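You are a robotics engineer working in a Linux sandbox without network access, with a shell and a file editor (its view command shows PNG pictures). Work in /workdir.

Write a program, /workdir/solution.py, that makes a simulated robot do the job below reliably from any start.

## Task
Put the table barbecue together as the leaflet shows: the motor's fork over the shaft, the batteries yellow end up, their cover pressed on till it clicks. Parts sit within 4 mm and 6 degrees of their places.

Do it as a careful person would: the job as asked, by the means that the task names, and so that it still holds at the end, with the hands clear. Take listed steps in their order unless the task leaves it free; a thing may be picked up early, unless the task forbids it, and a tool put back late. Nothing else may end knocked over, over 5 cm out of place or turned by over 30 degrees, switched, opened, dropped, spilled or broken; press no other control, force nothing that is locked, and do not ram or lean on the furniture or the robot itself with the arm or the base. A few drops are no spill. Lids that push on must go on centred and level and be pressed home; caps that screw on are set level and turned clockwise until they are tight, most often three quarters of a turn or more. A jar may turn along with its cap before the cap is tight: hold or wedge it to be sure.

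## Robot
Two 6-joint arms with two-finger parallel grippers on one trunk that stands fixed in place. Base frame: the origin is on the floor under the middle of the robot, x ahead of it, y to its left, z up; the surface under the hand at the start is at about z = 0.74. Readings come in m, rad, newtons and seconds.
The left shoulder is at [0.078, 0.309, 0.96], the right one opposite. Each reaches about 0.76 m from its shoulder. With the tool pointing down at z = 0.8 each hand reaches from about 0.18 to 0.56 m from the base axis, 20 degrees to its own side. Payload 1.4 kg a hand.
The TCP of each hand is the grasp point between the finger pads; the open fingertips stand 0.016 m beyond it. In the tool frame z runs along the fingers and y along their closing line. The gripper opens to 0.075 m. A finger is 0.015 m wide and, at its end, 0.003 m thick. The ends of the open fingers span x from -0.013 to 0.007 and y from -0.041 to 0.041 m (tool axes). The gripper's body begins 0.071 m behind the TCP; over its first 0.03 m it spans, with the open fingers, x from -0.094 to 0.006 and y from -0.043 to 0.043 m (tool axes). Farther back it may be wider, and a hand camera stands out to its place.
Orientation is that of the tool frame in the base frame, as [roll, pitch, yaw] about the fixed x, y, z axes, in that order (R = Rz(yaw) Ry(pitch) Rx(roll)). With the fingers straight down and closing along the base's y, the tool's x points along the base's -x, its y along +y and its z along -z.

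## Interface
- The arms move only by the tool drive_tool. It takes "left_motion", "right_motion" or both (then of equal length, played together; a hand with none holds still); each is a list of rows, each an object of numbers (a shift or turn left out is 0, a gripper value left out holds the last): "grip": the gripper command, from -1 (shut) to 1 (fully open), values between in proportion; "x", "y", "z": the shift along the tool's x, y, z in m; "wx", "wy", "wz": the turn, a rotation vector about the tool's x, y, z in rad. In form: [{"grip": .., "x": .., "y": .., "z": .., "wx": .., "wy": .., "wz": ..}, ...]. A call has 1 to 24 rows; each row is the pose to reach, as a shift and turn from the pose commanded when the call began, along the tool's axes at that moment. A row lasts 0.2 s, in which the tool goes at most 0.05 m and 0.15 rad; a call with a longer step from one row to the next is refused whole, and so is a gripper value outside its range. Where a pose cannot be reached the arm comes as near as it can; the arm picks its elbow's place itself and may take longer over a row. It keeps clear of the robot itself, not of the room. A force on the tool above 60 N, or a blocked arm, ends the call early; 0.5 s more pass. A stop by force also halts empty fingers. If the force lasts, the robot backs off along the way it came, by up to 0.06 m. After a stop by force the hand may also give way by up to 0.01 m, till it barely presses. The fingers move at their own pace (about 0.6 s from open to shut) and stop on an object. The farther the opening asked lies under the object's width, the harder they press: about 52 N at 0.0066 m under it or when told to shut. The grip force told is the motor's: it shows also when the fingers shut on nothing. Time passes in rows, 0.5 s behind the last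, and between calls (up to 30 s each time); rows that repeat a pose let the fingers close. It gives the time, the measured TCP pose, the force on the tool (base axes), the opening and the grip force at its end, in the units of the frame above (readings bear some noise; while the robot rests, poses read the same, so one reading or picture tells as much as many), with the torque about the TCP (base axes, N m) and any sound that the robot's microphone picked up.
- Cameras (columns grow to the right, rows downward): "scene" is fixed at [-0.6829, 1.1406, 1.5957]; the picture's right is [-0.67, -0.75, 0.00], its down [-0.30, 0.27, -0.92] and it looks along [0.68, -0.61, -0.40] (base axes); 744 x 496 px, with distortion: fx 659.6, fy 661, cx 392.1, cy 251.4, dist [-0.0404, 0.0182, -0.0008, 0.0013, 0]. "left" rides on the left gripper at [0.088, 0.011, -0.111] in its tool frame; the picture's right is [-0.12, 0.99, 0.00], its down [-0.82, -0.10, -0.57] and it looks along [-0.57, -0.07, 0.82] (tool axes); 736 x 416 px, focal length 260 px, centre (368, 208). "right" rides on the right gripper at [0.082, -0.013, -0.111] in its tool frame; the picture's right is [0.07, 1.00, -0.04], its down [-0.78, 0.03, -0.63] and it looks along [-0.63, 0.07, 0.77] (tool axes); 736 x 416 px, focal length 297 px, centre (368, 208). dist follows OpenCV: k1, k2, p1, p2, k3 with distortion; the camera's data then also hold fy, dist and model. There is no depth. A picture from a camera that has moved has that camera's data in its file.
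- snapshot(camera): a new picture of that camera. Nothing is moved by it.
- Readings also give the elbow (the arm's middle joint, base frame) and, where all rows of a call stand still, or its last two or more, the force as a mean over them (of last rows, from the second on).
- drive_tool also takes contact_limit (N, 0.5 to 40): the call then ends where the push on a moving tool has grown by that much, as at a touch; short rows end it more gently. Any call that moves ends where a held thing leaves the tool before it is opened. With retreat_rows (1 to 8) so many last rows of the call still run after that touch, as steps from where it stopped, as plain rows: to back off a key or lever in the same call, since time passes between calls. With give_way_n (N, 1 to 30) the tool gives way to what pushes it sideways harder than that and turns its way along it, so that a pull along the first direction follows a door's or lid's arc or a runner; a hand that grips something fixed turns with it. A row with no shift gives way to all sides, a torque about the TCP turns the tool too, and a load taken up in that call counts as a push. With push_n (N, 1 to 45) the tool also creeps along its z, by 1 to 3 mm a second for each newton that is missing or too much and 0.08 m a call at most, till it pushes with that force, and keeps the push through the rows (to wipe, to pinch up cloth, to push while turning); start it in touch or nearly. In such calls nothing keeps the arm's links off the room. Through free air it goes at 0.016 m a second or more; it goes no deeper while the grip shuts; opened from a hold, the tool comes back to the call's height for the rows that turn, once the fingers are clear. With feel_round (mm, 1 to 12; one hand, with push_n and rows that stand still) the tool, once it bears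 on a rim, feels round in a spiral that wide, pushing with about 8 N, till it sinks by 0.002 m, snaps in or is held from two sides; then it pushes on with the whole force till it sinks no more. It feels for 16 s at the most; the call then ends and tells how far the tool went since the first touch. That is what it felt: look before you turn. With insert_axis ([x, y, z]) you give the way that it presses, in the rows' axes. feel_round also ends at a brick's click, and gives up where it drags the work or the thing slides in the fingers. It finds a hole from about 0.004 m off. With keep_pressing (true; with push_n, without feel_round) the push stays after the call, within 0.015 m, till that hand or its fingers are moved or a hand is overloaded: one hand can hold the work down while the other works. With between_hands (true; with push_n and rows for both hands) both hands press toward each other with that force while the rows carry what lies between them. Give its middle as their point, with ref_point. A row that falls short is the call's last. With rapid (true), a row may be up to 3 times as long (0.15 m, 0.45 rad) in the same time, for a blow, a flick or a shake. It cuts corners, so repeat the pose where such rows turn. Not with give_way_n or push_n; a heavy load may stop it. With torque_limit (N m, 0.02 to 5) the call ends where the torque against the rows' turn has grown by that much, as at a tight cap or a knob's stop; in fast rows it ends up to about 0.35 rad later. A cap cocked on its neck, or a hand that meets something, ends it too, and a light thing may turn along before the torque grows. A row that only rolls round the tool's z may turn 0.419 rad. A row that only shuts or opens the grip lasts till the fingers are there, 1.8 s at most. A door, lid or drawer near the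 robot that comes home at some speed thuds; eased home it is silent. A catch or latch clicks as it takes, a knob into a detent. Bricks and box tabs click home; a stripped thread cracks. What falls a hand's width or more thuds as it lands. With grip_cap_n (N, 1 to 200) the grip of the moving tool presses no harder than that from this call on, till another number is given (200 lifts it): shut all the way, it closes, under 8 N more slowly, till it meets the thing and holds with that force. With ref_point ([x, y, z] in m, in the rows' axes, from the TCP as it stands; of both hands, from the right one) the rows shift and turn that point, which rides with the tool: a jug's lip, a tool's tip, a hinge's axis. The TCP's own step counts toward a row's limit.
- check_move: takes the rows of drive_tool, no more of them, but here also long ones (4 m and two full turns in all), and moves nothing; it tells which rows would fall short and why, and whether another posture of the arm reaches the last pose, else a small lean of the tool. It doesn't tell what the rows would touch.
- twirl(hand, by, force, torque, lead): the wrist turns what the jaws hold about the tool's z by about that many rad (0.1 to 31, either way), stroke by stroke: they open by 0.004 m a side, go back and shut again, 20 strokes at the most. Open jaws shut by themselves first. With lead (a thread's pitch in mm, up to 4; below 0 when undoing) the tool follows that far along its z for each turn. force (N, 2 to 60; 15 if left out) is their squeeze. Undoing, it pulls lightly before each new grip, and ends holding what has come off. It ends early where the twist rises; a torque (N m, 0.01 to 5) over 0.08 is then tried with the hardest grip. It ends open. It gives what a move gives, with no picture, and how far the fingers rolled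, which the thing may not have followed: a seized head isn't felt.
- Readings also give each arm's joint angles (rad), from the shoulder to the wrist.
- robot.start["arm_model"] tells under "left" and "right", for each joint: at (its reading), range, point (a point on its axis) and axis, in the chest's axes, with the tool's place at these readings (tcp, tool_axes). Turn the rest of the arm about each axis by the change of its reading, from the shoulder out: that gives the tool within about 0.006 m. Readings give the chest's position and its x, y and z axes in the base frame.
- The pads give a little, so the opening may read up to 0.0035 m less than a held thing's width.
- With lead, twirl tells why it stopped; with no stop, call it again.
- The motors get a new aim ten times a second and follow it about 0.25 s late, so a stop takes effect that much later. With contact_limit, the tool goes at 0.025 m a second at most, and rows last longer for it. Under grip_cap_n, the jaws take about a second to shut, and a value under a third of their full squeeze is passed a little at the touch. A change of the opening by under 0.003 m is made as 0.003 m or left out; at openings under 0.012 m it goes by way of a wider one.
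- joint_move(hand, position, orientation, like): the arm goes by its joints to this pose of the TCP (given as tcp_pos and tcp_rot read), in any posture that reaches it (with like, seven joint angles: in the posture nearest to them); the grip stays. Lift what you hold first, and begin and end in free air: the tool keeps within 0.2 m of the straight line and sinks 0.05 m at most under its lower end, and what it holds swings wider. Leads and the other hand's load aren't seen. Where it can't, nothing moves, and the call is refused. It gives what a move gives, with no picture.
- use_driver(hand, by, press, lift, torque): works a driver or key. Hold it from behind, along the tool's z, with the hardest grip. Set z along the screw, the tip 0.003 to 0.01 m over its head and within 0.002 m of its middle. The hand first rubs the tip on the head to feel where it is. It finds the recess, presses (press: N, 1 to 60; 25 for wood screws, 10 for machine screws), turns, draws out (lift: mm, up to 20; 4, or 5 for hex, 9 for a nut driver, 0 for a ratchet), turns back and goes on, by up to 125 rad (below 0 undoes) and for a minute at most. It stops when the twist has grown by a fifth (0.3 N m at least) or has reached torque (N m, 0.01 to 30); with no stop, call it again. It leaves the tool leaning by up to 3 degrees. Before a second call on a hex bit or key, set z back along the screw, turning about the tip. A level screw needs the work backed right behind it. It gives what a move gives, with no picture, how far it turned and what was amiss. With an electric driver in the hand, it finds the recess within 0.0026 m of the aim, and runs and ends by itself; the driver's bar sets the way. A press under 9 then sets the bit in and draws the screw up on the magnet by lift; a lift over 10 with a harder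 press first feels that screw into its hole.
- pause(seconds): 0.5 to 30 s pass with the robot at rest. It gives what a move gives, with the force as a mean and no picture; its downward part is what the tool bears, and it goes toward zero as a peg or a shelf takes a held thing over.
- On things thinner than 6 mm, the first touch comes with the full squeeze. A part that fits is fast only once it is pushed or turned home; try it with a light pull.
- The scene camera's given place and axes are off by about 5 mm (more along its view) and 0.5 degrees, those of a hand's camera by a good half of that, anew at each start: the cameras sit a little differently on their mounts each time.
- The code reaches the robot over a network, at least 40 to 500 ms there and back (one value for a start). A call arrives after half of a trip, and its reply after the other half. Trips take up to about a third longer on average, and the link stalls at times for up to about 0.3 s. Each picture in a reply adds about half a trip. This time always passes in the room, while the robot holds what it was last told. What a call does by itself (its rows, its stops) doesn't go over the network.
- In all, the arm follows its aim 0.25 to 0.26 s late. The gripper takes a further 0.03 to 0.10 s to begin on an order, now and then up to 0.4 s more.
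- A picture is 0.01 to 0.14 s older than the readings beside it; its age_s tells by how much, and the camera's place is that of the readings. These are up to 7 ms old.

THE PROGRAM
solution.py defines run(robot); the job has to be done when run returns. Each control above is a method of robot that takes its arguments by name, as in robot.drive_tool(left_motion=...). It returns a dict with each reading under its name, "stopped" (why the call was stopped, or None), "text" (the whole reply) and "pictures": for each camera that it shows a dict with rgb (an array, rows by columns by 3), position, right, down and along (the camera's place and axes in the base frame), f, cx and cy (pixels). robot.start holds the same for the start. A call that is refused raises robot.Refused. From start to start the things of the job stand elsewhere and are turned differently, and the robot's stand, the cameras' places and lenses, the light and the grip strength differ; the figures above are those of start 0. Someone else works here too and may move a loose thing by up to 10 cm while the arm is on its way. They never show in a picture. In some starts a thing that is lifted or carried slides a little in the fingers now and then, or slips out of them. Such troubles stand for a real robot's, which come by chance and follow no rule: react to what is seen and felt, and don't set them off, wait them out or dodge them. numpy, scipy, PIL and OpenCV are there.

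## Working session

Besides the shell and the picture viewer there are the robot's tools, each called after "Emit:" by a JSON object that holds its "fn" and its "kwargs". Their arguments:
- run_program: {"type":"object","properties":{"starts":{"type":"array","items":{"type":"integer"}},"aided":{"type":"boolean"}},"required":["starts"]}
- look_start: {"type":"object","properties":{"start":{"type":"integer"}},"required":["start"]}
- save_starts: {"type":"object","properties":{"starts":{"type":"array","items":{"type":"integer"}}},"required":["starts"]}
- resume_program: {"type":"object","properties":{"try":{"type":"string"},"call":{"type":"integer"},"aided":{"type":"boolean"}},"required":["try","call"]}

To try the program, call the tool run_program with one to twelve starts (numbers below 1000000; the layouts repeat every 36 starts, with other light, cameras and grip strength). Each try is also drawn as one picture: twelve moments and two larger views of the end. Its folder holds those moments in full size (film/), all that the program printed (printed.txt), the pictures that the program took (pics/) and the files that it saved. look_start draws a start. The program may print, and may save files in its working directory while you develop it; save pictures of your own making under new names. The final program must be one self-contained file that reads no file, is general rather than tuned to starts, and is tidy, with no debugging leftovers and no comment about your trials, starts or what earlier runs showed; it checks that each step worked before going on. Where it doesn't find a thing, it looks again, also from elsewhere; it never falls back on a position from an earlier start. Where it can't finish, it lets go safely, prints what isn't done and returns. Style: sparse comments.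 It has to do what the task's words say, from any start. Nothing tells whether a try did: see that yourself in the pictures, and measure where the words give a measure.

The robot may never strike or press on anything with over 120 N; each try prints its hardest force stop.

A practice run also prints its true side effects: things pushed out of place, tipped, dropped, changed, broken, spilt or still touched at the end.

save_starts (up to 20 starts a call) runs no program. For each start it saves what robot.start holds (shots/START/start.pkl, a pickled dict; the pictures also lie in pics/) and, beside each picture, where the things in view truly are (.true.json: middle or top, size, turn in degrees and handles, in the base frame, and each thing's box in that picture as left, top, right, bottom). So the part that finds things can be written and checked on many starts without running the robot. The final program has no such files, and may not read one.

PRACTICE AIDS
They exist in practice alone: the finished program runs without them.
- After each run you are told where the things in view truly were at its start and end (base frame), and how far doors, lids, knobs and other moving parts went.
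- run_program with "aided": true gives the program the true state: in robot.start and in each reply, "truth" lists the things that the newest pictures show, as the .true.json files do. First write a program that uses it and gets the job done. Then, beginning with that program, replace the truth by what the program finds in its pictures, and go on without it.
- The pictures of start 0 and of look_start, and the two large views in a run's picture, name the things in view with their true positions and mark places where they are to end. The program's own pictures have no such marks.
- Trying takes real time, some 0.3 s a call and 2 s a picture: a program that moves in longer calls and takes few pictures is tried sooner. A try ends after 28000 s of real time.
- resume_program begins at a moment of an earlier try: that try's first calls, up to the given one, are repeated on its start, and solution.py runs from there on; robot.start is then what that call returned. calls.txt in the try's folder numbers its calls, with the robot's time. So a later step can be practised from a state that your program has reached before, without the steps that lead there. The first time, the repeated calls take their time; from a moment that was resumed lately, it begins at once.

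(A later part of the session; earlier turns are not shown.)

```bash
cd /workdir && ls && ls src dev && wc -l src/* && cat src/a_geom.py src/b_parts.py
```

```text
dev
pics
runs
shots
solution.py
src
start0
view
dev:
ba.pkl
ba.py
ba0.py
ba2.py
ba3.py
build.py
crop.py
e1.py
e2.py
e3.py
ed.py
fitg.py
hook.py
kin.py
kin20.pkl
lay.py
leaf.pkl
leaf.py
lv.py
mock.py
mont.py
old
params.json
pm.py
r1.py
refine.py
sf.py
stiff.py
t1.py
t2.py
truth.py
v.py
vz.py
xlib.py

src:
a_geom.py
b_parts.py
c_view.py
d_arm.py
e_room.py
g_plan.py
i_job.py
  230 src/a_geom.py
  185 src/b_parts.py
  195 src/c_view.py
  343 src/d_arm.py
  262 src/e_room.py
  304 src/g_plan.py
  235 src/i_job.py
 1754 total
"""Puts the table barbecue together.

Every part is found by fitting the edges of a solid model to the pictures. The hands are
steered by where their own cameras see the part and its seat.
"""
from functools import partial
from itertools import product

import cv2
import numpy as np
from numpy.linalg import inv, norm
from scipy.linalg import block_diag
from scipy.sparse import csr_matrix
from scipy.sparse.csgraph import dijkstra
from scipy.spatial import ConvexHull
from scipy.spatial.transform import Rotation

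MM = 0.001
DEG = np.pi / 180
UP = np.array([0.0, 0.0, 1.0])
HANDS = ("left", "right")


class Trouble(Exception):
    """A step has not worked."""


class Lost(Trouble):
    """A thing is not where it was thought to be."""

    def __init__(self, thing):
        super().__init__(f"the {thing.kind.name} is not where it should be")
        self.thing = thing


# ---------------------------------------------------------------- geometry

def pose(rotation=np.eye(3), position=(0, 0, 0)):
    count = np.broadcast_shapes(np.shape(rotation)[:-2], np.shape(position)[:-1])
    m = np.zeros(count + (4, 4))
    m[..., :3, :3], m[..., :3, 3], m[..., 3, 3] = rotation, position, 1
    return m


def shift(x=0.0, y=0.0, z=0.0):
    return pose(position=np.stack(np.broadcast_arrays(x, y, z), -1))


def about(axis, angle):
    i, j = (axis + 1) % 3, (axis + 2) % 3
    m = np.zeros(np.shape(angle) + (3, 3))
    m[..., axis, axis] = 1
    m[..., i, i] = m[..., j, j] = np.cos(angle)
    m[..., j, i] = np.sin(angle)
    m[..., i, j] = -m[..., j, i]
    return m


rx, ry, rz = (partial(about, axis) for axis in range(3))


def turn(vector):
    matrix = Rotation.from_rotvec(np.reshape(vector, (-1, 3))).as_matrix()
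    return matrix.reshape(np.shape(vector) + (3,))


def turn_of(rotation):
    return Rotation.from_matrix(rotation.reshape(-1, 3, 3)).as_rotvec().reshape(rotation.shape[:-1])


def unit(v):
    return v / np.maximum(norm(v, axis=-1, keepdims=True), 1e-12)


def wrap(angle, period=2 * np.pi):
    return (angle + period / 2) % period - period / 2


def yaw_of(m):
    return np.arctan2(m[..., 1, 0], m[..., 0, 0])


def apply(m, points):
    """The points moved by a pose, or by each of many poses."""
    origin = m[:3, 3] if m.ndim == 2 else m[..., None, :3, 3]
    return np.asarray(points) @ m[..., :3, :3].mT + origin


def nudged(m, twist):
    """The pose shifted by twist[:3] and turned about its own origin by twist[3:]."""
    return pose(turn(twist[..., 3:]) @ m[..., :3, :3], m[..., :3, 3] + twist[..., :3])


def twist_between(a, b):
    return np.concatenate([b[..., :3, 3] - a[..., :3, 3],
                           turn_of(b[..., :3, :3] @ a[..., :3, :3].mT)], -1)


def lever(arm):
    """Maps a twist about one point to the twist about a point that lies `arm` from it."""
    m = np.eye(6)
    m[:3, 3:] = np.cross(arm, np.eye(3))
    return m


def both(rotation):
    return np.kron(np.eye(2), rotation)


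def sigmas(x, y, z, roll, pitch, yaw):
    return np.array([x * MM, y * MM, z * MM, roll * DEG, pitch * DEG, yaw * DEG])


def combinations(*values):
    return [grid.ravel() for grid in np.meshgrid(*values, indexing="ij")]


# ---------------------------------------------------------------- solid models

class Solid:
    """A convex solid between two rings of corners. Edges are rows of x, y, z and a radius."""

    def __init__(self, low, high, edges=None):
        low, high = np.asarray(low, float), np.asarray(high, float)
        self.corners = np.r_[low, high]
        if edges is None:
            edges = np.r_[ring_edges(low), ring_edges(high), with_radius(np.stack([low, high], 1))]
        self.edges = edges


def with_radius(pairs):
    return np.concatenate([pairs, np.zeros((len(pairs), 2, 1))], 2)


def ring_edges(ring):
    return with_radius(np.stack([ring, np.roll(ring, 1, 0)], 1))


def circle(centre, axis, radius):
    a = unit(np.cross(axis, np.eye(3)[np.argmin(np.abs(axis))]))
    b = np.cross(unit(np.asarray(axis, float)), a)
    t = np.arange(24)[:, None] * np.pi / 12
    return np.asarray(centre) + radius / np.cos(np.pi / 24) * (np.cos(t) * a + np.sin(t) * b)


def prism(outline, axis, low, high):
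    outline = np.asarray(outline, float)
    return Solid(np.insert(outline, axis, low, 1), np.insert(outline, axis, high, 1))


def box(x0, x1, y0, y1, z0, z1):
    return prism([(x0, y0), (x1, y0), (x1, y1), (x0, y1)], 2, z0, z1)


def walls(x0, x1, y0, y1, z0, z1, t):
    return [box(x0, x1, y0, y0 + t, z0, z1), box(x0, x1, y1 - t, y1, z0, z1),
            box(x0, x0 + t, y0 + t, y1 - t, z0, z1), box(x1 - t, x1, y0 + t, y1 - t, z0, z1)]


def rod(a, b, ra, rb=None, rims=(True, True)):
    a, b = np.asarray(a, float), np.asarray(b, float)
    rb = ra if rb is None else rb
    rings = circle(a, b - a, ra), circle(b, b - a, rb)
    edges = [np.array([[[*a, side * ra], [*b, side * rb]] for side in (1, -1)])]
    edges += [ring_edges(ring) for ring, sharp in zip(rings, rims) if sharp]
    return Solid(*rings, np.concatenate(edges))


class Shape:
    """A union of convex solids, given in millimetres, with points along its edges."""

    def __init__(self, solids, marks=(), step=2.5):
        faces = [np.unique(ConvexHull(s.corners).equations.round(3), axis=0) for s in solids]
        self.first = np.cumsum([0] + [len(f) for f in faces[:-1]])
        self.faces = (np.concatenate(faces) * [1, 1, 1, MM]).astype(np.float32)
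        self.hulls = [s.corners * MM for s in solids]
        self.corners = np.concatenate(self.hulls)
        self.low, self.high = self.corners.min(0), self.corners.max(0)
        self.middle = (self.low + self.high) / 2
        self.extent = norm(self.corners - self.middle, axis=1).max()

        edges = np.concatenate([s.edges for s in solids] + list(marks)) * MM
        along = edges[:, 1] - edges[:, 0]
        length = norm(along[:, :3], axis=1)
        count = np.maximum(1, np.round(length / (step * MM))).astype(int)
        index = np.repeat(np.arange(len(edges)), count)
        share = np.concatenate([(np.arange(n) + 0.5) / n for n in count])
        samples = edges[index, 0] + share[:, None] * along[index]
        tangent = unit(along[index, :3])

        a = unit(np.cross(tangent, [0.53, 0.64, 0.55]))
        b = np.cross(tangent, a)
        filled = sum(self.depth(samples[:, :3] + 0.4 * MM * (np.cos(t) * a + np.sin(t) * b)) > 0
                     for t in np.arange(16) * np.pi / 8)
        marked = index >= len(edges) - sum(len(m) for m in marks)
        keep = marked | (samples[:, 3] != 0) | (filled < 8)
        self.source = index[keep], share[keep]  # build: drop
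        self.points, self.radius = samples[keep, :3], samples[keep, 3]
        self.tangent, self.length = tangent[keep], (length / count)[index][keep]
        probes = np.r_[self.corners, self.points]
        self.probes = probes[np.unique(np.floor(probes / 0.012), axis=0, return_index=True)[1]]

    def heights(self, points):
        return self.faces[:, :3] @ points.T.astype(np.float32) + self.faces[:, 3:]

    def depth(self, points):
        """How far each point lies inside the shape; outside, about minus its distance."""
        return -np.maximum.reduceat(self.heights(points), self.first).min(0)

    def distance(self, points, within):
        """About how far each point is from the shape; only roughly where that is over `within`."""
        far = norm(points - points.clip(self.low, self.high), axis=-1)
        near = far < within
        if near.any():
            far[near] = np.maximum(-self.depth(points[near]), np.where(far[near] > 0, far[near], -1))
        return far

    def hides(self, eye, points, margin=-0.2 * MM):
        start = self.heights(eye[None]) - np.float32(margin)
        rate = self.heights(points) - np.float32(margin) - start
        rate[np.abs(rate) < 1e-9] = 1e-9
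        at = -start / rate
        enter = np.maximum.reduceat(np.where(rate < 0, at, 0), self.first)
        leave = np.minimum.reduceat(np.where(rate > 0, at, 1), self.first)
        return (np.maximum(enter, 0) < np.minimum(leave, 1)).any(0)

    def outline(self, eye):
        """Edge points as seen from the eye; those of round solids lie on the silhouette."""
        side = unit(np.cross(self.tangent, self.points - eye))
        return self.points + self.radius[:, None] * side
from a_geom import *  # build: drop


# ---------------------------------------------------------------- the kit, at its nominal size

SIDES = (1, -1)
NOTCHES = (np.arange(6) - 2.5) * 38.5
TROUGH_FLOOR = np.transpose(combinations(np.arange(-100, 101, 25), np.arange(-50, 51, 25), 45)) * MM


def trough_solids():
    solids = walls(-120.6, 120.6, -72.3, 72.3, 45.4, 109.2, 2.8)
    solids += [box(-117.8, 117.8, -69.5, 69.5, 45.4, 47.7)]
    for sx in SIDES:
        for sy in SIDES:
            solids += [box(sx * 72.4, sx * 101.4, sy * 77.4, sy * 80.3, 79.5, 109.2),
                       box(sx * 72.4, sx * 75.4, sy * 72.3, sy * 77.4, 79.5, 109.2),
                       box(sx * 98.4, sx * 101.4, sy * 72.3, sy * 77.4, 79.5, 109.2),
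                       rod((sx * 112.7, sy * 52.7, 45.4), (sx * 112.7, sy * 82.6, 2), 3.7,
                           rims=(0, 0)),
                       box(sx * 105.9, sx * 119.5, sy * 72.9, sy * 86.6, 0, 1)]
        ends = sx * 120.6, sx * 126.5
        pin = sx * 123.4, 113.8
        solids += [rod((sx * 112.7, -78.6, 3), (sx * 112.7, 78.6, 3), 3, rims=(0, 0)),
                   box(*ends, 48.3, 121.3, 88.2, 106.9),
                   prism([(85.1, 106.9), (92.6, 106.9), (92.6, 114.2), (90, 119), (85.1, 119)],
                         0, *ends),
                   prism([(121.3, 106.9), (100.6, 106.9), (100.6, 114.2), (103.2, 119),
                          (121.3, 119)], 0, *ends),
                   rod((*pin, 119), (*pin, 158), 2.9, rims=(0, 0)),
                   rod((*pin, 148), (*pin, 150), 7.6),
                   rod((*pin, 158), (*pin, 165), 2.9, 1.2, rims=(0, 1))]
    solids += walls(139.1, 181.4, 60.9, 132, 67.9, 84.2, 2.95)
    return solids + [box(142, 178.5, 63.8, 129.1, 67.9, 71.3), box(120.6, 139.1, 59, 70, 61.6, 71.3)]


def grate_solids():
    return ([box(-16.5, 16.5, -3.7, 3.7, 9.8, 39.8), box(-20.7, 20.7, -5.5, 5.5, 39.8, 54.4)]
            + [box(-113.5, 113.5, s * 53.1, s * 58.7, 0, 6.5) for s in SIDES]
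            + [box(x - 2.6, x + 2.6, -65.5, 65.5, 6.5, 9.8) for x in np.linspace(-111, 111, 14)])


def rest_solids():
    def flank(x, side):
        return [(x + side * 3.4, 20), (x + side * 3.4, 29), (x + side * 8.2, 36.9)]

    teeth = [flank(a, 1) + flank(b, -1)[::-1] for a, b in zip(NOTCHES, NOTCHES[1:])]
    teeth += [flank(s * NOTCHES[-1], s) + [(s * 120.3, 36.9), (s * 120.3, 20)] for s in SIDES]
    return ([box(-120.3, 120.3, -1.7, 1.7, 0, 20)] + [prism(t, 1, -1.7, 1.7) for t in teeth]
            + [box(s * 76, s * 97.4, -1.7, 1.7, -27.2, 0) for s in SIDES])


def rest_rack_solids():
    return ([box(-105.7, 105.7, -43.4, 43.4, 0, 5.7), box(-105.7, 105.7, -18.6, 18.6, 5.7, 21.8)]
            + [box(-105.7, 105.7, s * 23.9, s * 43.4, 5.7, 21.8) for s in SIDES])


def turned(*sections):
    """Round sections along x, each as its two ends, their radii and which rims are sharp."""
    return [rod((a, 0, 0), (b, 0, 0), ra, rb, rims) for a, b, ra, rb, *rims in sections]


def shaft_solids():
    return turned((-137.7, -117, 2.5, 2.5, 1, 0), (-117, 117, 6.1, 6.1, 1, 1),
                  (117, 137.7, 2.5, 2.5, 0, 1))


def cradle_solids():
    solids = [box(-96.3, 96.3, -17.3, 17.3, 0, 4.6)]
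    for s in SIDES:
        solids += [box(s * 74.2, s * 89.4, -17.3, 17.3, 4.6, 14.1)]
        solids += [box(s * 74.2, s * 89.4, t * 7.7, t * 17.3, 14.1, 21.9) for t in SIDES]
    return solids


def motor_solids():
    return ([box(-17.2, 17.2, -31.5, 31.5, 0.6, 65), box(-27.8, -17.2, -8.6, 8.6, 44.5, 46.7)]
            + [box(-27.8, -17.2, s * 4.6, s * 8.6, 33, 44.5) for s in SIDES],
            rims(13, (0, 15.2, 65.1), (0, -15.2, 65.1)))


def battery_solids():
    return ([rod((0, 0, 0.2), (0, 0, 45.6), 12.3, rims=(1, 0)),
             rod((0, 0, 45.6), (0, 0, 46.5), 12.3, 11.4, rims=(0, 1))], rims(12.3, (0, 0, 32.3)))


def cover_solids():
    return [box(-20.6, 20.6, -35, 35, 0.2, 28.7)]


def spit_solids():
    return turned((-135.7, -120, 6.9, 8.6, 1, 0), (-120, -85, 8.6, 9, 0, 0),
                  (-85, -56.8, 9, 7.1, 0, 1), (-56.8, -43, 6.4, 6.4, 0, 1),
                  (-43, 116.5, 1.9, 1.9, 0, 0), (116.5, 130, 3.9, 3.9, 1, 0),
                  (130, 135.7, 12.3, 12.3, 1, 1))


def spit_rack_solids():
    return ([box(s * 57.6, s * 73.3, -144.4, 144.4, 0, 25.8) for s in SIDES]
            + [box(-57.6, 57.6, s * 125.7, s * 138.2, 0, 9.4) for s in SIDES])


def guard_solids():
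    return ([box(-133.7, 133.7, -20.1, 20.1, 0, 2.5), rod((0, 0, 2.5), (0, 0, 11.5), 5.2, rims=(1, 0)),
             rod((0, 0, 11.5), (0, 0, 24.7), 9.4)], rims(3.8, (123.3, 0, 2.5), (-123.3, 0, 2.5)))


def leaflet_solids():
    return [prism([(0, 0), (148, 268), (150, 0)], 1, -210, 210)]


def rims(radius, *centres):
    return [ring_edges(circle(centre, UP, radius)) for centre in centres]


DOWN = np.diag([-1.0, 1.0, -1.0])
ALONG, ACROSS, AROUND = (0, 180), (90, -90), range(0, 360, 15)
PITCHES = (-30, -15, 0, 10, 20, 30, 40, 47, 54, 60)


class Holds:
    """Ways to grip a kind of part: the pads' middle, the tool's axes, the width and a cost."""

    def __init__(self, families):
        rows = np.reshape([(*point, heading, pitch, width, cost, sum(lean))
                           for point, headings, width, cost, *lean in families
                           for heading in headings for pitch in PITCHES], (-1, 8))
        self.points = rows[:, :3] * MM
        heading, pitch, width, cost, lean = rows[:, 3:].T
        self.axes = rx(lean * DEG) @ rz(heading * DEG) @ ry(-pitch * DEG) @ DOWN
        self.widths, self.costs = width * MM, cost + (pitch / 40) ** 2 - pitch.clip(None, 0) / 40
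        self.usual = (heading % 45 == 0) & (pitch % 10 == 0) & (cost < 1.1)


class Kind:
    """A kind of thing. `yaws` are the turns that leave it the same; `lift` and `entry` tell how
    deep it sits in its rack and in its seat, and `play` how far the jaws open past it. It counts
    as seen when the share `plain` of its edges is found."""

    def __init__(self, name, shape, yaws=ALONG, holds=(), lift=10, entry=0, play=14, plain=0.4):
        self.name, self.shape, self.holds = name, shape, Holds(holds)
        self.turns, self.plain = pose(rz(np.array(yaws) * DEG)), plain
        self.lift, self.entry, self.play = lift * MM, entry * MM, play * MM


TROUGH = Kind("trough", Shape(trough_solids()), (0,), play=9, plain=0.35, holds=(
    [((x, s * 70.9, 93), ALONG, 2.5, abs(x) / 150) for s in SIDES for x in (-45, 0, 45)]
    + [((t * 87, s * 74.9, 95), ALONG, 10.8, 0.7) for s in SIDES for t in SIDES]
    + [((s * 119.2, y, 93), ACROSS, 2.5, 0.4) for s in SIDES for y in (-30, 15)]))
GRATE = Kind("grate", Shape(grate_solids()), entry=62,
             holds=[((0, 0, 46), ALONG, 11.6, 0), ((0, 0, 46), ACROSS, 42.4, 0.6)])
REST = Kind("spit rest", Shape(rest_solids()), lift=22, entry=27, play=8,
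            holds=[((x, 0, 19), ALONG, 3.3, abs(x) / 60) for x in (-38.5, 0, 38.5)])
SHAFT = Kind("worm shaft", Shape(shaft_solids()), lift=14, entry=11, play=9, plain=0.28,
             holds=[((x, 0, 2), ALONG, 13.4, abs(x) / 35 + 0.4 * (lean == 0), lean)
                    for x in (-40, 0, 40) for lean in (0, -8)])
MOTOR = Kind("motor", Shape(*motor_solids(), 1.5),
             (0,), entry=12.5, holds=[((0, 0, 50), ALONG, 63.4, 0), ((0, 0, 58), ACROSS, 34.6, 0.4)])
BATTERY = Kind("battery", Shape(*battery_solids(), 1.5), AROUND, entry=30,
               holds=[((0, 0, 40), AROUND, 25, 0)])
COVER = Kind("battery cover", Shape(cover_solids(), step=1.5), entry=28,
             holds=[((0, 0, 17), ACROSS, 41.6, 0)])
SPIT = Kind("spit", Shape(spit_solids()), (0,), lift=14, entry=17, play=6,
            holds=[((x, 0, 0), ALONG, 3.8, x / 100) for x in (0, 35)] + [((-80, 0, 0), ALONG, 18, 1)])
GUARD = Kind("cog guard", Shape(*guard_solids()),
             entry=16, holds=[((0, 0, 17), AROUND, 19.2, 0)])
REST_RACK = Kind("rack of the rests", Shape(rest_rack_solids()))
CRADLE = Kind("cradle of the shaft", Shape(cradle_solids()))
SPIT_RACK = Kind("rack of the spits", Shape(spit_rack_solids()), (0,))
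LEAFLET = Kind("leaflet", Shape(leaflet_solids(), step=6), (0,))

# What each rack holds, where, and how loosely.
STOCK = {REST_RACK: [(REST, (0, s * 21.2, 31.8), sigmas(2, 1.5, 0.5, 3, 0.2, 0.4)) for s in SIDES],
         CRADLE: [(SHAFT, (0, 0, 21.9), sigmas(2, 0.8, 0.5, 0, 0.2, 0.4))],
         SPIT_RACK: [(SPIT, (-36.8, y, 23.5), sigmas(2, 1.2, 0.7, 0, 0.3, 0.6))
                     for y in (np.arange(6) - 2.5) * 46]}

# The leaflet's steps, with each part's seat in the trough's axes: its place and its turn.
STEPS = ([(GRATE, (0, 0, 47.7), 0)]
         + [(REST, (0, s * 74.85, 109.2), 0) for s in SIDES]
         + [(SHAFT, (0, 96.6, 110.6), 0), (MOTOR, (160.25, 96.45, 72.1), 0)]
         + [(BATTERY, (160.25, 96.45 + s * 15.2, 108), 0) for s in SIDES]
         + [(COVER, (160.25, 96.45, 131), 0)]
         + [(SPIT, (x, -36.3, 131), 90) for x in NOTCHES[::-1]]
         + [(GUARD, (0, 113.8, 150), 0)])
```

```bash
cd /workdir && cat src/c_view.py src/d_arm.py
```

```text
from a_geom import *  # build: drop


# ---------------------------------------------------------------- pictures

BINS = 12


class View:
    """One picture with its edge points, and for each direction the nearest one to each pixel."""

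    def __init__(self, picture, camera):
        rgb = np.ascontiguousarray(picture["rgb"])
        self.f = float(picture["f"])
        self.centre = np.array([picture["cx"], picture["cy"]]) - 0.5
        if picture.get("dist") is not None:
            ideal = np.array([[self.f, 0, self.centre[0]], [0, self.f, self.centre[1]], [0, 0, 1]])
            lens = ideal.copy()
            lens[1, 1] = picture.get("fy", self.f)
            maps = cv2.initUndistortRectifyMap(lens, np.asarray(picture["dist"], float), None,
                                               ideal, rgb.shape[1::-1], cv2.CV_32FC1)
            rgb = cv2.remap(rgb, *maps, cv2.INTER_CUBIC, borderMode=cv2.BORDER_REPLICATE)
        self.rgb, self.camera = rgb, camera
        self.height, self.width = rgb.shape[:2]
        self.clear = np.zeros(rgb.shape[:2], np.uint8)
        self.clear[3:-3, 3:-3] = 1
        lab = cv2.cvtColor(rgb.astype(np.float32) / 255, cv2.COLOR_RGB2Lab)
        self.lab = cv2.GaussianBlur(lab, (0, 0), 0.6)
        self.nearest = None

    def find_edges(self):
        gx = cv2.Sobel(self.lab, cv2.CV_32F, 1, 0, scale=1 / 8)
        gy = cv2.Sobel(self.lab, cv2.CV_32F, 0, 1, scale=1 / 8)
        tensor = np.dstack([(gx * gx).sum(2), (gx * gy).sum(2), (gy * gy).sum(2)])
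        xx, xy, yy = tensor.transpose(2, 0, 1)
        size = np.sqrt((xx + yy + np.hypot(xx - yy, 2 * xy)) / 2)
        xx, xy, yy = cv2.GaussianBlur(tensor, (0, 0), 1.0).transpose(2, 0, 1)
        floor = max(0.9, 1.7 * np.median(size))
        row, col = np.nonzero((size > floor) & (self.clear > 0))
        xx, xy, yy, here = xx[row, col], xy[row, col], yy[row, col], size[row, col]
        angle = np.arctan2(2 * xy, xx - yy) / 2
        across = np.c_[np.cos(angle), np.sin(angle)]
        pixel = np.c_[col, row]
        ahead, behind = between(size, pixel + across), between(size, pixel - across)
        straight = np.hypot(xx - yy, 2 * xy) / (xx + yy)
        peak = (here > ahead) & (here >= behind) & (straight > 0.45)
        offset = (ahead - behind)[peak] / (2 * (2 * here - ahead - behind)[peak])
        self.edge = np.r_[[[-1e4, -1e4]], pixel[peak] + offset[:, None] * across[peak]]
        self.strength = np.r_[0, here[peak] ** 2 / (here[peak] ** 2 + (1.4 * floor) ** 2)]
        row, col, angle = row[peak], col[peak], angle[peak]
        self.nearest = np.zeros((BINS, self.height, self.width), np.int32)
        for k in range(BINS):
            index = np.nonzero(np.abs(wrap(angle - k * np.pi / BINS, np.pi)) < 19 * DEG)[0]
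            if len(index):
                empty = np.ones((self.height, self.width), np.uint8)
                empty[row[index], col[index]] = 0
                labels = cv2.distanceTransformWithLabels(empty, cv2.DIST_L2, 3,
                                                         labelType=cv2.DIST_LABEL_PIXEL)[1]
                self.nearest[k] = np.r_[0, index + 1][labels]

    @property
    def eye(self):
        return self.camera[:3, 3]

    def project(self, points):
        p = (points - self.eye) @ self.camera[:3, :3]
        return self.f * p[..., :2] / np.maximum(p[..., 2:], 1e-3) + self.centre, p[..., 2]

    def ray(self, pixels):
        p = (np.asarray(pixels, float) - self.centre) / self.f
        return np.insert(p, 2, 1, -1) @ self.camera[:3, :3].T

    def on_level(self, pixels, z):
        ray = self.ray(pixels)
        return self.eye + ray * (z - self.eye[2]) / np.minimum(ray[..., 2:], -1e-3)

    def index(self, pixels):
        whole = np.clip(np.rint(pixels), 0, [self.width - 1, self.height - 1]).astype(int)
        return whole[..., 1], whole[..., 0]

    def shows(self, points):
        pixels, depth = self.project(points)
        return (self.clear[self.index(pixels)] > 0) & (depth > 0.02)

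    def blank(self, corners, margin=0):
        """Leaves out the part of the picture that a convex body covers."""
        depth = self.project(corners)[1] - 0.015
        i, j = np.nonzero((depth > 0)[:, None] & (depth <= 0))
        cuts = corners[i] + (corners[j] - corners[i]) * (depth[i] / (depth[i] - depth[j]))[:, None]
        pixels = self.project(np.r_[corners[depth > 0], cuts])[0]
        if len(pixels):
            hull = cv2.convexHull(np.rint(pixels).astype(np.int32))
            cv2.fillConvexPoly(self.clear, hull, 0)
            if margin:
                cv2.polylines(self.clear, [hull], True, 0, 2 * margin)

    def blank_balls(self, centres, radii):
        for pixel, depth, radius in zip(*self.project(centres), radii):
            if depth > radius:
                cv2.circle(self.clear, np.rint(pixel).astype(int), int(self.f * radius / depth), 0, -1)


def between(image, pixels):
    low = np.floor(pixels).astype(int)
    (x, y), (u, v) = low.T, (pixels - low).T
    return ((image[y, x] * (1 - u) + image[y, x + 1] * u) * (1 - v)
            + (image[y + 1, x] * (1 - u) + image[y + 1, x + 1] * u) * v)


def visible_edges(view, shape, at, scale, others=(), most=500):
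    """Indices and places of the shape's edge points that nothing hides."""
    eye = apply(inv(at), view.eye) / scale
    points = shape.outline(eye)
    index = np.nonzero(view.shows(apply(at, points * scale)))[0]
    index = index[~shape.hides(eye, points[index])]
    for other, other_at in others:
        into = inv(other_at)
        start, ends = apply(into, view.eye), apply(into @ at, points[index] * scale)
        near = norm(np.cross(unit(ends - start), other.middle - start), axis=1) < other.extent
        if near.any():
            near[near] = other.hides(start, ends[near], 0.4 * MM)
            index = index[~near]
    thinning = max(1.0, len(index) / most)
    index = index[np.arange(0, len(index) - 0.5, thinning).astype(int)]
    return index, points[index] * scale, shape.length[index] * scale * thinning


def match(view, poses, points, tangents, lengths, width):
    """For many poses at once: the edge points' misses in pixels, slopes, weights and lengths."""
    if view.nearest is None:
        view.find_edges()
    seen = inv(view.camera) @ poses
    axes = seen[:, :3, :3].transpose(0, 2, 1)
    arm, tangent = points @ axes, tangents @ axes
    p = arm + seen[:, None, :3, 3]
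    depth = np.maximum(p[..., 2:], 0.01)
    flat = p[..., :2] / depth
    along = tangent[..., :2] - flat * tangent[..., 2:]
    stretch = np.hypot(along[..., 0], along[..., 1]) + 1e-9
    nx, ny = -along[..., 1] / stretch, along[..., 0] / stretch
    pixels = view.f * flat + view.centre
    direction = np.rint(np.arctan2(ny, nx) * BINS / np.pi).astype(int) % BINS
    found = view.nearest[(direction, *view.index(pixels))]
    gap = view.edge[found] - pixels
    miss = gap[..., 0] * nx + gap[..., 1] * ny
    aside = gap[..., 0] * ny - gap[..., 1] * nx
    weight = view.strength[found] * np.exp(-0.5 * ((miss / width) ** 2 + (aside / (width + 1)) ** 2))
    zoom = view.f / depth[..., 0]
    push = np.stack([nx, ny, -nx * flat[..., 0] - ny * flat[..., 1]], -1) * zoom[..., None]
    slope = np.concatenate([push, np.cross(arm, push)], -1) @ both(view.camera[:3, :3]).T
    return miss, slope, weight, lengths * stretch * zoom


class Fit:
    """A fitted pose, how well the picture fixes it, and the share of its edges that were found."""

    def __init__(self, at, information=np.zeros((6, 6)), pull=np.zeros(6), score=0.0, length=0.0):
        self.at, self.information, self.pull = at, information, pull
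        self.score, self.length = score, length

    def over(self, score):
        return self.length > 50 and self.score > score


PER_PIXEL = 0.15
SCATTER = np.random.default_rng(0).normal(size=(600, 6)).clip(-2.2, 2.2)
SCATTER[0] = 0


def fit_shape(view, shape, guess, spread, scale, others=(), tries=60):
    """Fits the shape's edges from many starts around a guess whose covariance is `spread`."""
    prior = inv(spread + np.eye(6) * 1e-10)
    twists = SCATTER[:tries] @ np.linalg.cholesky(spread + np.eye(6) * 1e-10).T
    stages = [(130, (5, 4, 3, 2, 1.5)), (300, (1.5, 1.2, 1)), (700, (1, 0.8, 0.7, 0.7))]
    at = guess
    for (most, widths), keep in zip(stages, (max(4, tries // 8), 1, 1)):
        index, points, lengths = visible_edges(view, shape, at, scale, others, most)
        if len(index) < 8:
            return Fit(guess)
        for width in widths:
            poses = nudged(guess, twists)
            miss, slope, weight, length = match(view, poses, points, shape.tangent[index],
                                                lengths, width)
            weighted = (slope * (weight * length * PER_PIXEL / max(1, width) ** 2)[..., None])
            information = weighted.transpose(0, 2, 1) @ slope
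            pull = (weighted * miss[..., None]).sum(1)
            score = (weight * length).sum(1) / length.sum(1)
            merit = (score * np.clip(np.median(length.sum(1)) / 12, 12, 60)
                     - 0.25 * ((twists @ prior) * twists).sum(1))
            twists = twists + np.linalg.solve(information + prior,
                                              (pull - twists @ prior)[..., None])[..., 0]
        order = np.argsort(-merit)[:keep]
        best = order[0]
        twists, at = twists[order], poses[best]
    return Fit(at, information[best], pull[best], score[best], length[best].sum())
from b_parts import *  # build: drop
from c_view import *  # build: drop


# ---------------------------------------------------------------- what is known, and how well

class Belief:
    """One Kalman filter over the kit's size, the arms' faults and all poses."""

    def __init__(self):
        self.spread, self.members = np.zeros((0, 0)), []
        self.scale = 1.0
        self.span = self.join(self, [0.025])

    def join(self, member, deviations):
        first = len(self.spread)
        self.spread = block_diag(self.spread, np.diag(np.square(deviations)))
        self.members.append(member)
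        return slice(first, len(self.spread))

    def correct(self, change):
        self.scale *= 1 + change[0]

    def fade(self, span, share, deviations):
        """Keeps a share of what is known about some states and adds new doubt."""
        self.spread[span] *= share
        self.spread[:, span] *= share
        self.spread[span, span] += np.diag(np.square(deviations))

    def update(self, slope, noise, information, pull):
        shared = self.spread @ slope.T
        gain = shared @ inv(np.eye(6) + information @ (slope @ shared + noise))
        self.spread -= gain @ information @ shared.T
        self.spread = (self.spread + self.spread.T) / 2
        change = gain @ pull
        for member in self.members:
            member.correct(change[member.span])


class Frame:
    """An estimated pose, fixed to a parent frame or to the room."""

    def __init__(self, belief, parent, local, deviations):
        self.belief, self.parent, self.local = belief, parent, local
        self.span = belief.join(self, deviations)

    @property
    def at(self):
        return self.local if self.parent is None else self.parent.at @ self.local

    def correct(self, change):
        self.local = nudged(self.local, change)

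    def slope(self):
        """How the pose in the room follows from the filter's states."""
        slope, axes = np.zeros((6, len(self.belief.spread))), np.eye(3)
        if self.parent is not None:
            axes = self.parent.at[:3, :3]
            slope = lever(axes @ self.local[:3, 3]) @ self.parent.slope()
        slope[:, self.span] += both(axes)
        return slope

    def attach(self, parent, at, deviations):
        self.parent, self.local = parent, inv(parent.at) @ at
        self.belief.fade(self.span, 0, deviations)

    def loosen(self, deviations):
        self.belief.fade(self.span, 1, deviations)


class Thing(Frame):
    def __init__(self, kind, parent, local, deviations):
        super().__init__(parent.belief, parent, local, deviations)
        self.kind = kind

    @property
    def body(self):
        """The shape, and the map from its nominal axes into the room."""
        return self.kind.shape, self.at @ pose(np.eye(3) * self.belief.scale)

    def rides_on(self, frame):
        return (frame in (self, self.parent)
                or isinstance(self.parent, Thing) and self.parent.rides_on(frame))


# ---------------------------------------------------------------- the arms

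LIMITS = np.array([[-2.5, -1.535, -1.33, -3.106, -1.535, -2.059],
                   [2.5, 2.059, 1.483, -0.035, 1.535, 2.059]])
INNER_LIMITS = LIMITS + [[0.05, 0.05, 0.2, 0.05, 0.05, 0.03], [-0.03] * 6]
SHOULDER, UPPER_ARM = np.array([0.02, 0, 0]), np.array([0, 0, 0.264])
FOREARM, WRIST = np.array([0.245, 0, 0.06]), np.array([0, 0, -0.074])
HAND = np.array([0.044, 0, 0.1663])
STIFFNESS = np.array([80, 80, 80, 11, 11, 11])
WIDEST = 0.075
PAD = 0.0075  # from the TCP to the middle of the pads' ends

# Joint offsets and gains, sag, the foot's shift and tilt, the tool's, and a rest that drifts.
DRIFT = sigmas(0.7, 0.7, 0.8, 0.15, 0.15, 0.15)
FAULTS = np.r_[0.02, 0.015, 0.02, 0.03, 0.03, 0.03, [0.005] * 6, 0.002, 0.003, 0.012, 0.012,
               0.007, 0.007, 0.004, 0.01, 0.01, 0.001, 0.001, 0.001, 0.005, 0.005, DRIFT]


def finger_sections():
    """Rings of corners along a finger, with its pad at y = 0."""
    rings = []
    for z, thick in ((15, 2.6), (-14.5, 6.3), (-52.6, 19.4), (-66, 19.4)):
        near, far = 6.3 + 0.067 * (15 - z), -7.3 - 0.667 * (15 - z)
        rings.append([(near, 0, z), (near, thick, z), (far, thick, z), (far, 0, z)])
    return np.array(rings)


def gripper_shape(width):
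    body = box(-94, 8, -56, 56, -100, -63).corners
    solids = [Solid(body[:4], body[4:], np.zeros((0, 2, 4)))]
    for side in SIDES:
        rings = (finger_sections() + [0, width / MM / 2, 0]) * [1, side, 1]
        tip = [(rings[0, 0], rings[0, 3]), (rings[0, 0], rings[0, 1])]
        for k, (a, b) in enumerate(zip(rings, rings[1:])):
            edges = ([(a[1], b[1]), (a[3], b[3])] + tip)[:4 - 2 * k]
            solids.append(Solid(a, b, with_radius(np.reshape(edges, (-1, 2, 3)))))
    return Shape(solids, step=1.5)


def finger_balls():
    rings, balls = finger_sections()[::-1], []
    for z in (14, 8, 2, -5, -13, -22, -32, -43, -55):
        near, far, thick = (np.interp(z, rings[:, 0, 2], values)
                            for values in (rings[:, 0, 0], rings[:, 2, 0], rings[:, 1, 1]))
        count = round((near - far) / (thick + 3))
        balls += [(x, thick / 2, z, thick / 2)
                  for x in np.linspace(far + thick / 2, near - thick / 2, max(count, 3))]
    return np.array(balls + [(-68, 9, -58, 10), (-86, 9, -64, 10)]) * MM


FINGER_BALLS = finger_balls()
HAND_BALLS = MM * np.array(
    [(x, y, -79, 18) for x in (-8, -32, -56, -80) for y in (-30, 0, 30)]
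    + [(-44, 0, z, 35) for z in (-115, -155, -195)] + [(-85, 0, -112, 22)]
    + [(x, 0, -121, 9) for x in (5, 28, 50, 72)])


def camera_pose(picture):
    u, _, v = np.linalg.svd(np.c_[picture["right"], picture["down"], picture["along"]])
    return pose(u @ v, picture["position"])


class Arm:
    """One arm. `reading` and `command` are in the robot's own terms, `at` is the true pose."""

    def __init__(self, robot, belief, side):
        self.robot, self.belief, self.side = robot, belief, side
        self.foot = np.array([0.06, 0.3 if side == "left" else -0.3, 0.96])
        self.faults = np.zeros(len(FAULTS))
        self.span = belief.join(self, FAULTS)
        self.angles, self.droop, self.miss = np.zeros((3, 6))
        self.held, self.held_width, self.clicked = None, 0, False
        self.note(robot.start)
        self.command = self.aim = self.reading
        self.in_step, self.finger_views = False, 0
        picture = robot.start["pictures"].get(side) or robot.snapshot(camera=side)["pictures"][side]
        self.mount = inv(self.reading) @ camera_pose(picture)
        self.camera = Frame(belief, self, self.mount, sigmas(3, 3, 3.5, 0.3, 0.3, 0.3))

    # kinematics

    def joints_for(self, readings):
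        """Joint angles for tool poses, and how much room is left to the nearest limit."""
        wrist = readings[..., :3, 3] - readings[..., :3, :3] @ HAND - self.foot
        swing = np.arctan2(wrist[..., 1], wrist[..., 0])
        m = rz(-swing) @ readings[..., :3, :3] @ DOWN
        tip = np.arctan2(m[..., 0, 2], m[..., 2, 2])
        out = np.hypot(wrist[..., 0], wrist[..., 1]) - SHOULDER[0] - WRIST[2] * np.sin(tip)
        up = wrist[..., 2] - WRIST[2] * np.cos(tip)
        a, b, span = norm(UPPER_ARM), norm(FOREARM), np.hypot(out, up)
        bend = np.arccos(np.clip((span ** 2 - a * a - b * b) / (2 * a * b), -1, 1))
        lean = np.arctan2(out, up) - np.arctan2(b * np.sin(bend), a + b * np.cos(bend))
        elbow = bend - np.arctan2(FOREARM[0], FOREARM[2])
        angles = np.stack([swing, lean, elbow, tip - lean - elbow,
                           -np.arcsin(m[..., 1, 2].clip(-1, 1)),
                           np.arctan2(m[..., 1, 0], m[..., 1, 1])], -1)
        spare = np.minimum(angles - LIMITS[0], LIMITS[1] - angles).min(-1)
        return angles, np.minimum(spare, 7 * (a + b - span))

    def links(self, angles):
        """The places of shoulder, elbow and both wrist joints, the joints' axes and the tool."""
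        swing, tips = rz(angles[..., 0]), np.cumsum(angles[..., 1:4], -1)
        frames = [swing] + [swing @ ry(tips[..., k]) for k in range(3)]
        steps = [m @ link for m, link in zip(frames, (SHOULDER, UPPER_ARM, FOREARM, WRIST))]
        places = self.foot + np.cumsum(np.stack(steps, -2), -2)
        tool = frames[3] @ rx(angles[..., 4]) @ rz(angles[..., 5]) @ DOWN
        axes = np.stack([swing[..., 2]] + [swing[..., 1]] * 3 + [frames[3][..., 0], -tool[..., 2]], -2)
        return places, axes, pose(tool, places[..., 3, :] + tool @ HAND)

    def sensitivity(self, angles):
        """The twist of the tool for one unit of each fault."""
        places, axes, tool = self.links(angles)
        foot = np.broadcast_to(self.foot, places[..., :1, :].shape)
        pivots = np.concatenate([foot, places, places[..., 3:, :]], -2)
        tcp, own = tool[..., None, :3, 3], tool[..., :3, :3].mT
        room = np.broadcast_to(np.eye(3), own.shape)

        def turning(axis, pivot):
            return np.concatenate([np.cross(axis, tcp - pivot), axis], -1)

        def sliding(axis):
            return np.concatenate([axis, 0 * axis], -1)

        masses = np.concatenate([(places[..., :2, :] + places[..., 1:3, :]) / 2, places[..., 3:, :],
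                                 apply(tool, [[-0.044, 0, -0.11]])], -2)
        weights = np.triu(np.tile([11.8, 8.8, 7.8, 6.9], (4, 1)))
        moments = weights @ masses - weights.sum(1)[:, None] * places
        torques = (np.cross(UP, moments) * axes[..., 1:5, :]).sum(-1, keepdims=True)
        joints = turning(axes, pivots)
        return np.concatenate([joints, joints * angles[..., None], joints[..., 1:5, :] * torques,
                               sliding(room), turning(room[..., :2, :], foot),
                               sliding(own), turning(own[..., :2, :], tcp),
                               sliding(room), turning(room, tcp)], -2).mT

    def reading_for(self, tools):
        readings = tools
        for _ in range(3):
            readings = nudged(tools, -self.sensitivity(self.joints_for(readings)[0]) @ self.faults)
        return readings

    def solve(self, tools):
        return self.joints_for(self.reading_for(tools))

    def hand_balls(self, width):
        """Balls that fill the hand, as rows of x, y, z and a radius in the tool's axes."""
        finger = FINGER_BALLS + [0, width / 2, 0, 0]
        camera = [[*apply(self.mount, [x, 0, -0.013]), 0.018] for x in (-0.01, 0.01)]
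        return np.r_[finger, finger * [1, -1, 1, 1], HAND_BALLS, camera]

    def balls(self, angles, width):
        """Centres and radii of the balls of hand and forearm, and the true tool pose."""
        places, axes, tool = self.links(angles)
        tool, hand = nudged(tool, self.sensitivity(angles) @ self.faults), self.hand_balls(width)
        shares = np.linspace(0, 1, 6)[:, None]
        forearm = places[..., 1:2, :] * (1 - shares) + places[..., 2:3, :] * shares
        drive = places[..., 3:, :] + 0.07 * axes[..., 4:5, :]
        return (np.concatenate([apply(tool, hand[:, :3]), drive, forearm], -2),
                np.r_[hand[:, 3], [0.045] * 7], tool)

    # as a member of the filter

    @property
    def at(self):
        return nudged(self.reading, self.effects @ self.faults)

    def correct(self, change):
        self.faults = self.faults + change

    def slope(self):
        slope = np.zeros((6, len(self.belief.spread)))
        slope[:, self.span] = self.effects
        return slope

    def stand_at(self, reading):
        angles = self.joints_for(reading)[0]
        kept = np.exp(-norm(angles - self.angles) / 0.8)
        self.belief.fade(slice(self.span.stop - 6, self.span.stop), kept,
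                         DRIFT * np.sqrt(1 - kept ** 2))
        self.faults[-6:] *= kept
        self.reading, self.angles, self.effects = reading, angles, self.sensitivity(angles)

    # motion

    def note(self, reply):
        self.reply = reply
        axes = Rotation.from_euler("xyz", reply[f"{self.side}_tcp_rot"]).as_matrix()
        self.stand_at(pose(axes, reply[f"{self.side}_tcp_pos"]))
        self.width = reply[f"{self.side}_gripper_width"]
        self.force = np.array(reply[f"{self.side}_contact_force"])
        self.clicked |= "click" in str(reply.get("heard"))

    def hold(self, thing):
        self.held, self.held_width, self.clicked = thing, self.width, False

    def drive(self, readings, opening=None):
        """Runs through poses, one a row."""
        for first in range(0, len(readings), 24):
            goals = np.asarray(readings[first:first + 24])
            rows = [dict(zip(("x", "y", "z", "wx", "wy", "wz"), row))
                    for row in twist_between(np.eye(4), inv(self.command) @ goals).tolist()]
            if opening is not None:
                rows[0]["grip"] = float(np.clip(2 * opening / WIDEST - 1, -1, 1))
            self.note(self.robot.drive_tool(**{f"{self.side}_motion": rows}))
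            self.command = goals[-1]
            stopped = self.reply["stopped"] or "out of reach" in self.reply["text"]
            if stopped:
                self.command, self.in_step = self.reading, False
            if self.held and self.width < 0.4 * self.held_width:
                raise Lost(self.held)
            if stopped:
                raise Trouble(f"the {self.side} arm was stopped")

    def move(self, tool, step=0.012, push=0.0):
        """Goes straight to a true pose, and notes by how much it has missed it. With `push` the
        soft joints are wound up so that the fingertips bear straight down with so many newtons."""
        self.aim, wanted = tool, self.reading_for(tool)
        wrench = np.r_[-UP, np.cross(UP, 0.012 * tool[:3, 2])] * push
        give = self.effects[:, :6] @ (wrench @ self.effects[:, :6] / STIFFNESS)
        way = twist_between(self.command, nudged(wanted, give - self.droop))
        count = int(max(norm(way[:3]) / step, norm(way[3:]) / 0.08)) + 1
        shares = np.r_[np.arange(1, count), count - 0.25, count] / count
        self.drive(nudged(self.command, shares[:, None] * way))
        self.miss = twist_between(wanted, self.reading)

    def trim(self):
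        """Lets later moves make up for the last miss, as far as it is more than mere scatter."""
        size = norm(self.miss[:3])
        self.droop = self.droop + self.miss * (0.3 + 0.55 * size ** 2 / (size ** 2 + 0.0015 ** 2))
        self.miss = np.zeros(6)

    def follow(self, path, pace):
        """Goes along a path of joint angles, starting and ending gently."""
        path, self.droop = np.r_[[self.joints_for(self.command)[0]], path[1:]], np.zeros(6)
        tools = self.links(path)[2]
        steps = twist_between(tools[:-1], tools[1:])
        rows = np.maximum(norm(steps[:, :3], axis=1) / 0.05, norm(steps[:, 3:], axis=1) / 0.15)
        done = np.r_[0, np.cumsum(rows + 1e-6)]
        count = int(done[-1] / pace) + 4
        speeds = np.minimum(np.minimum(np.arange(count) + 1, count - np.arange(count)) / 3, 1)
        wanted = np.cumsum(speeds) / speeds.sum() * done[-1]
        angles = np.stack([np.interp(wanted, done, joint) for joint in path.T], -1)
        self.drive(self.links(angles)[2])
        self.miss = twist_between(self.command, self.reading)

    def fall_in_step(self):
        """After a stop the commanded pose is not known exactly; a joint move sets it anew."""
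        try:
            self.note(self.robot.joint_move(
                hand=self.side, position=self.command[:3, 3].tolist(),
                orientation=Rotation.from_matrix(self.command[:3, :3]).as_euler("xyz").tolist(),
                like=self.reply[f"{self.side}_joint angles"]))
            self.in_step = True
        except self.robot.Refused:
            self.command = self.reading
        self.miss = twist_between(self.command, self.reading)

    def jaws(self, opening):
        self.drive([self.command] * 2, opening)
```

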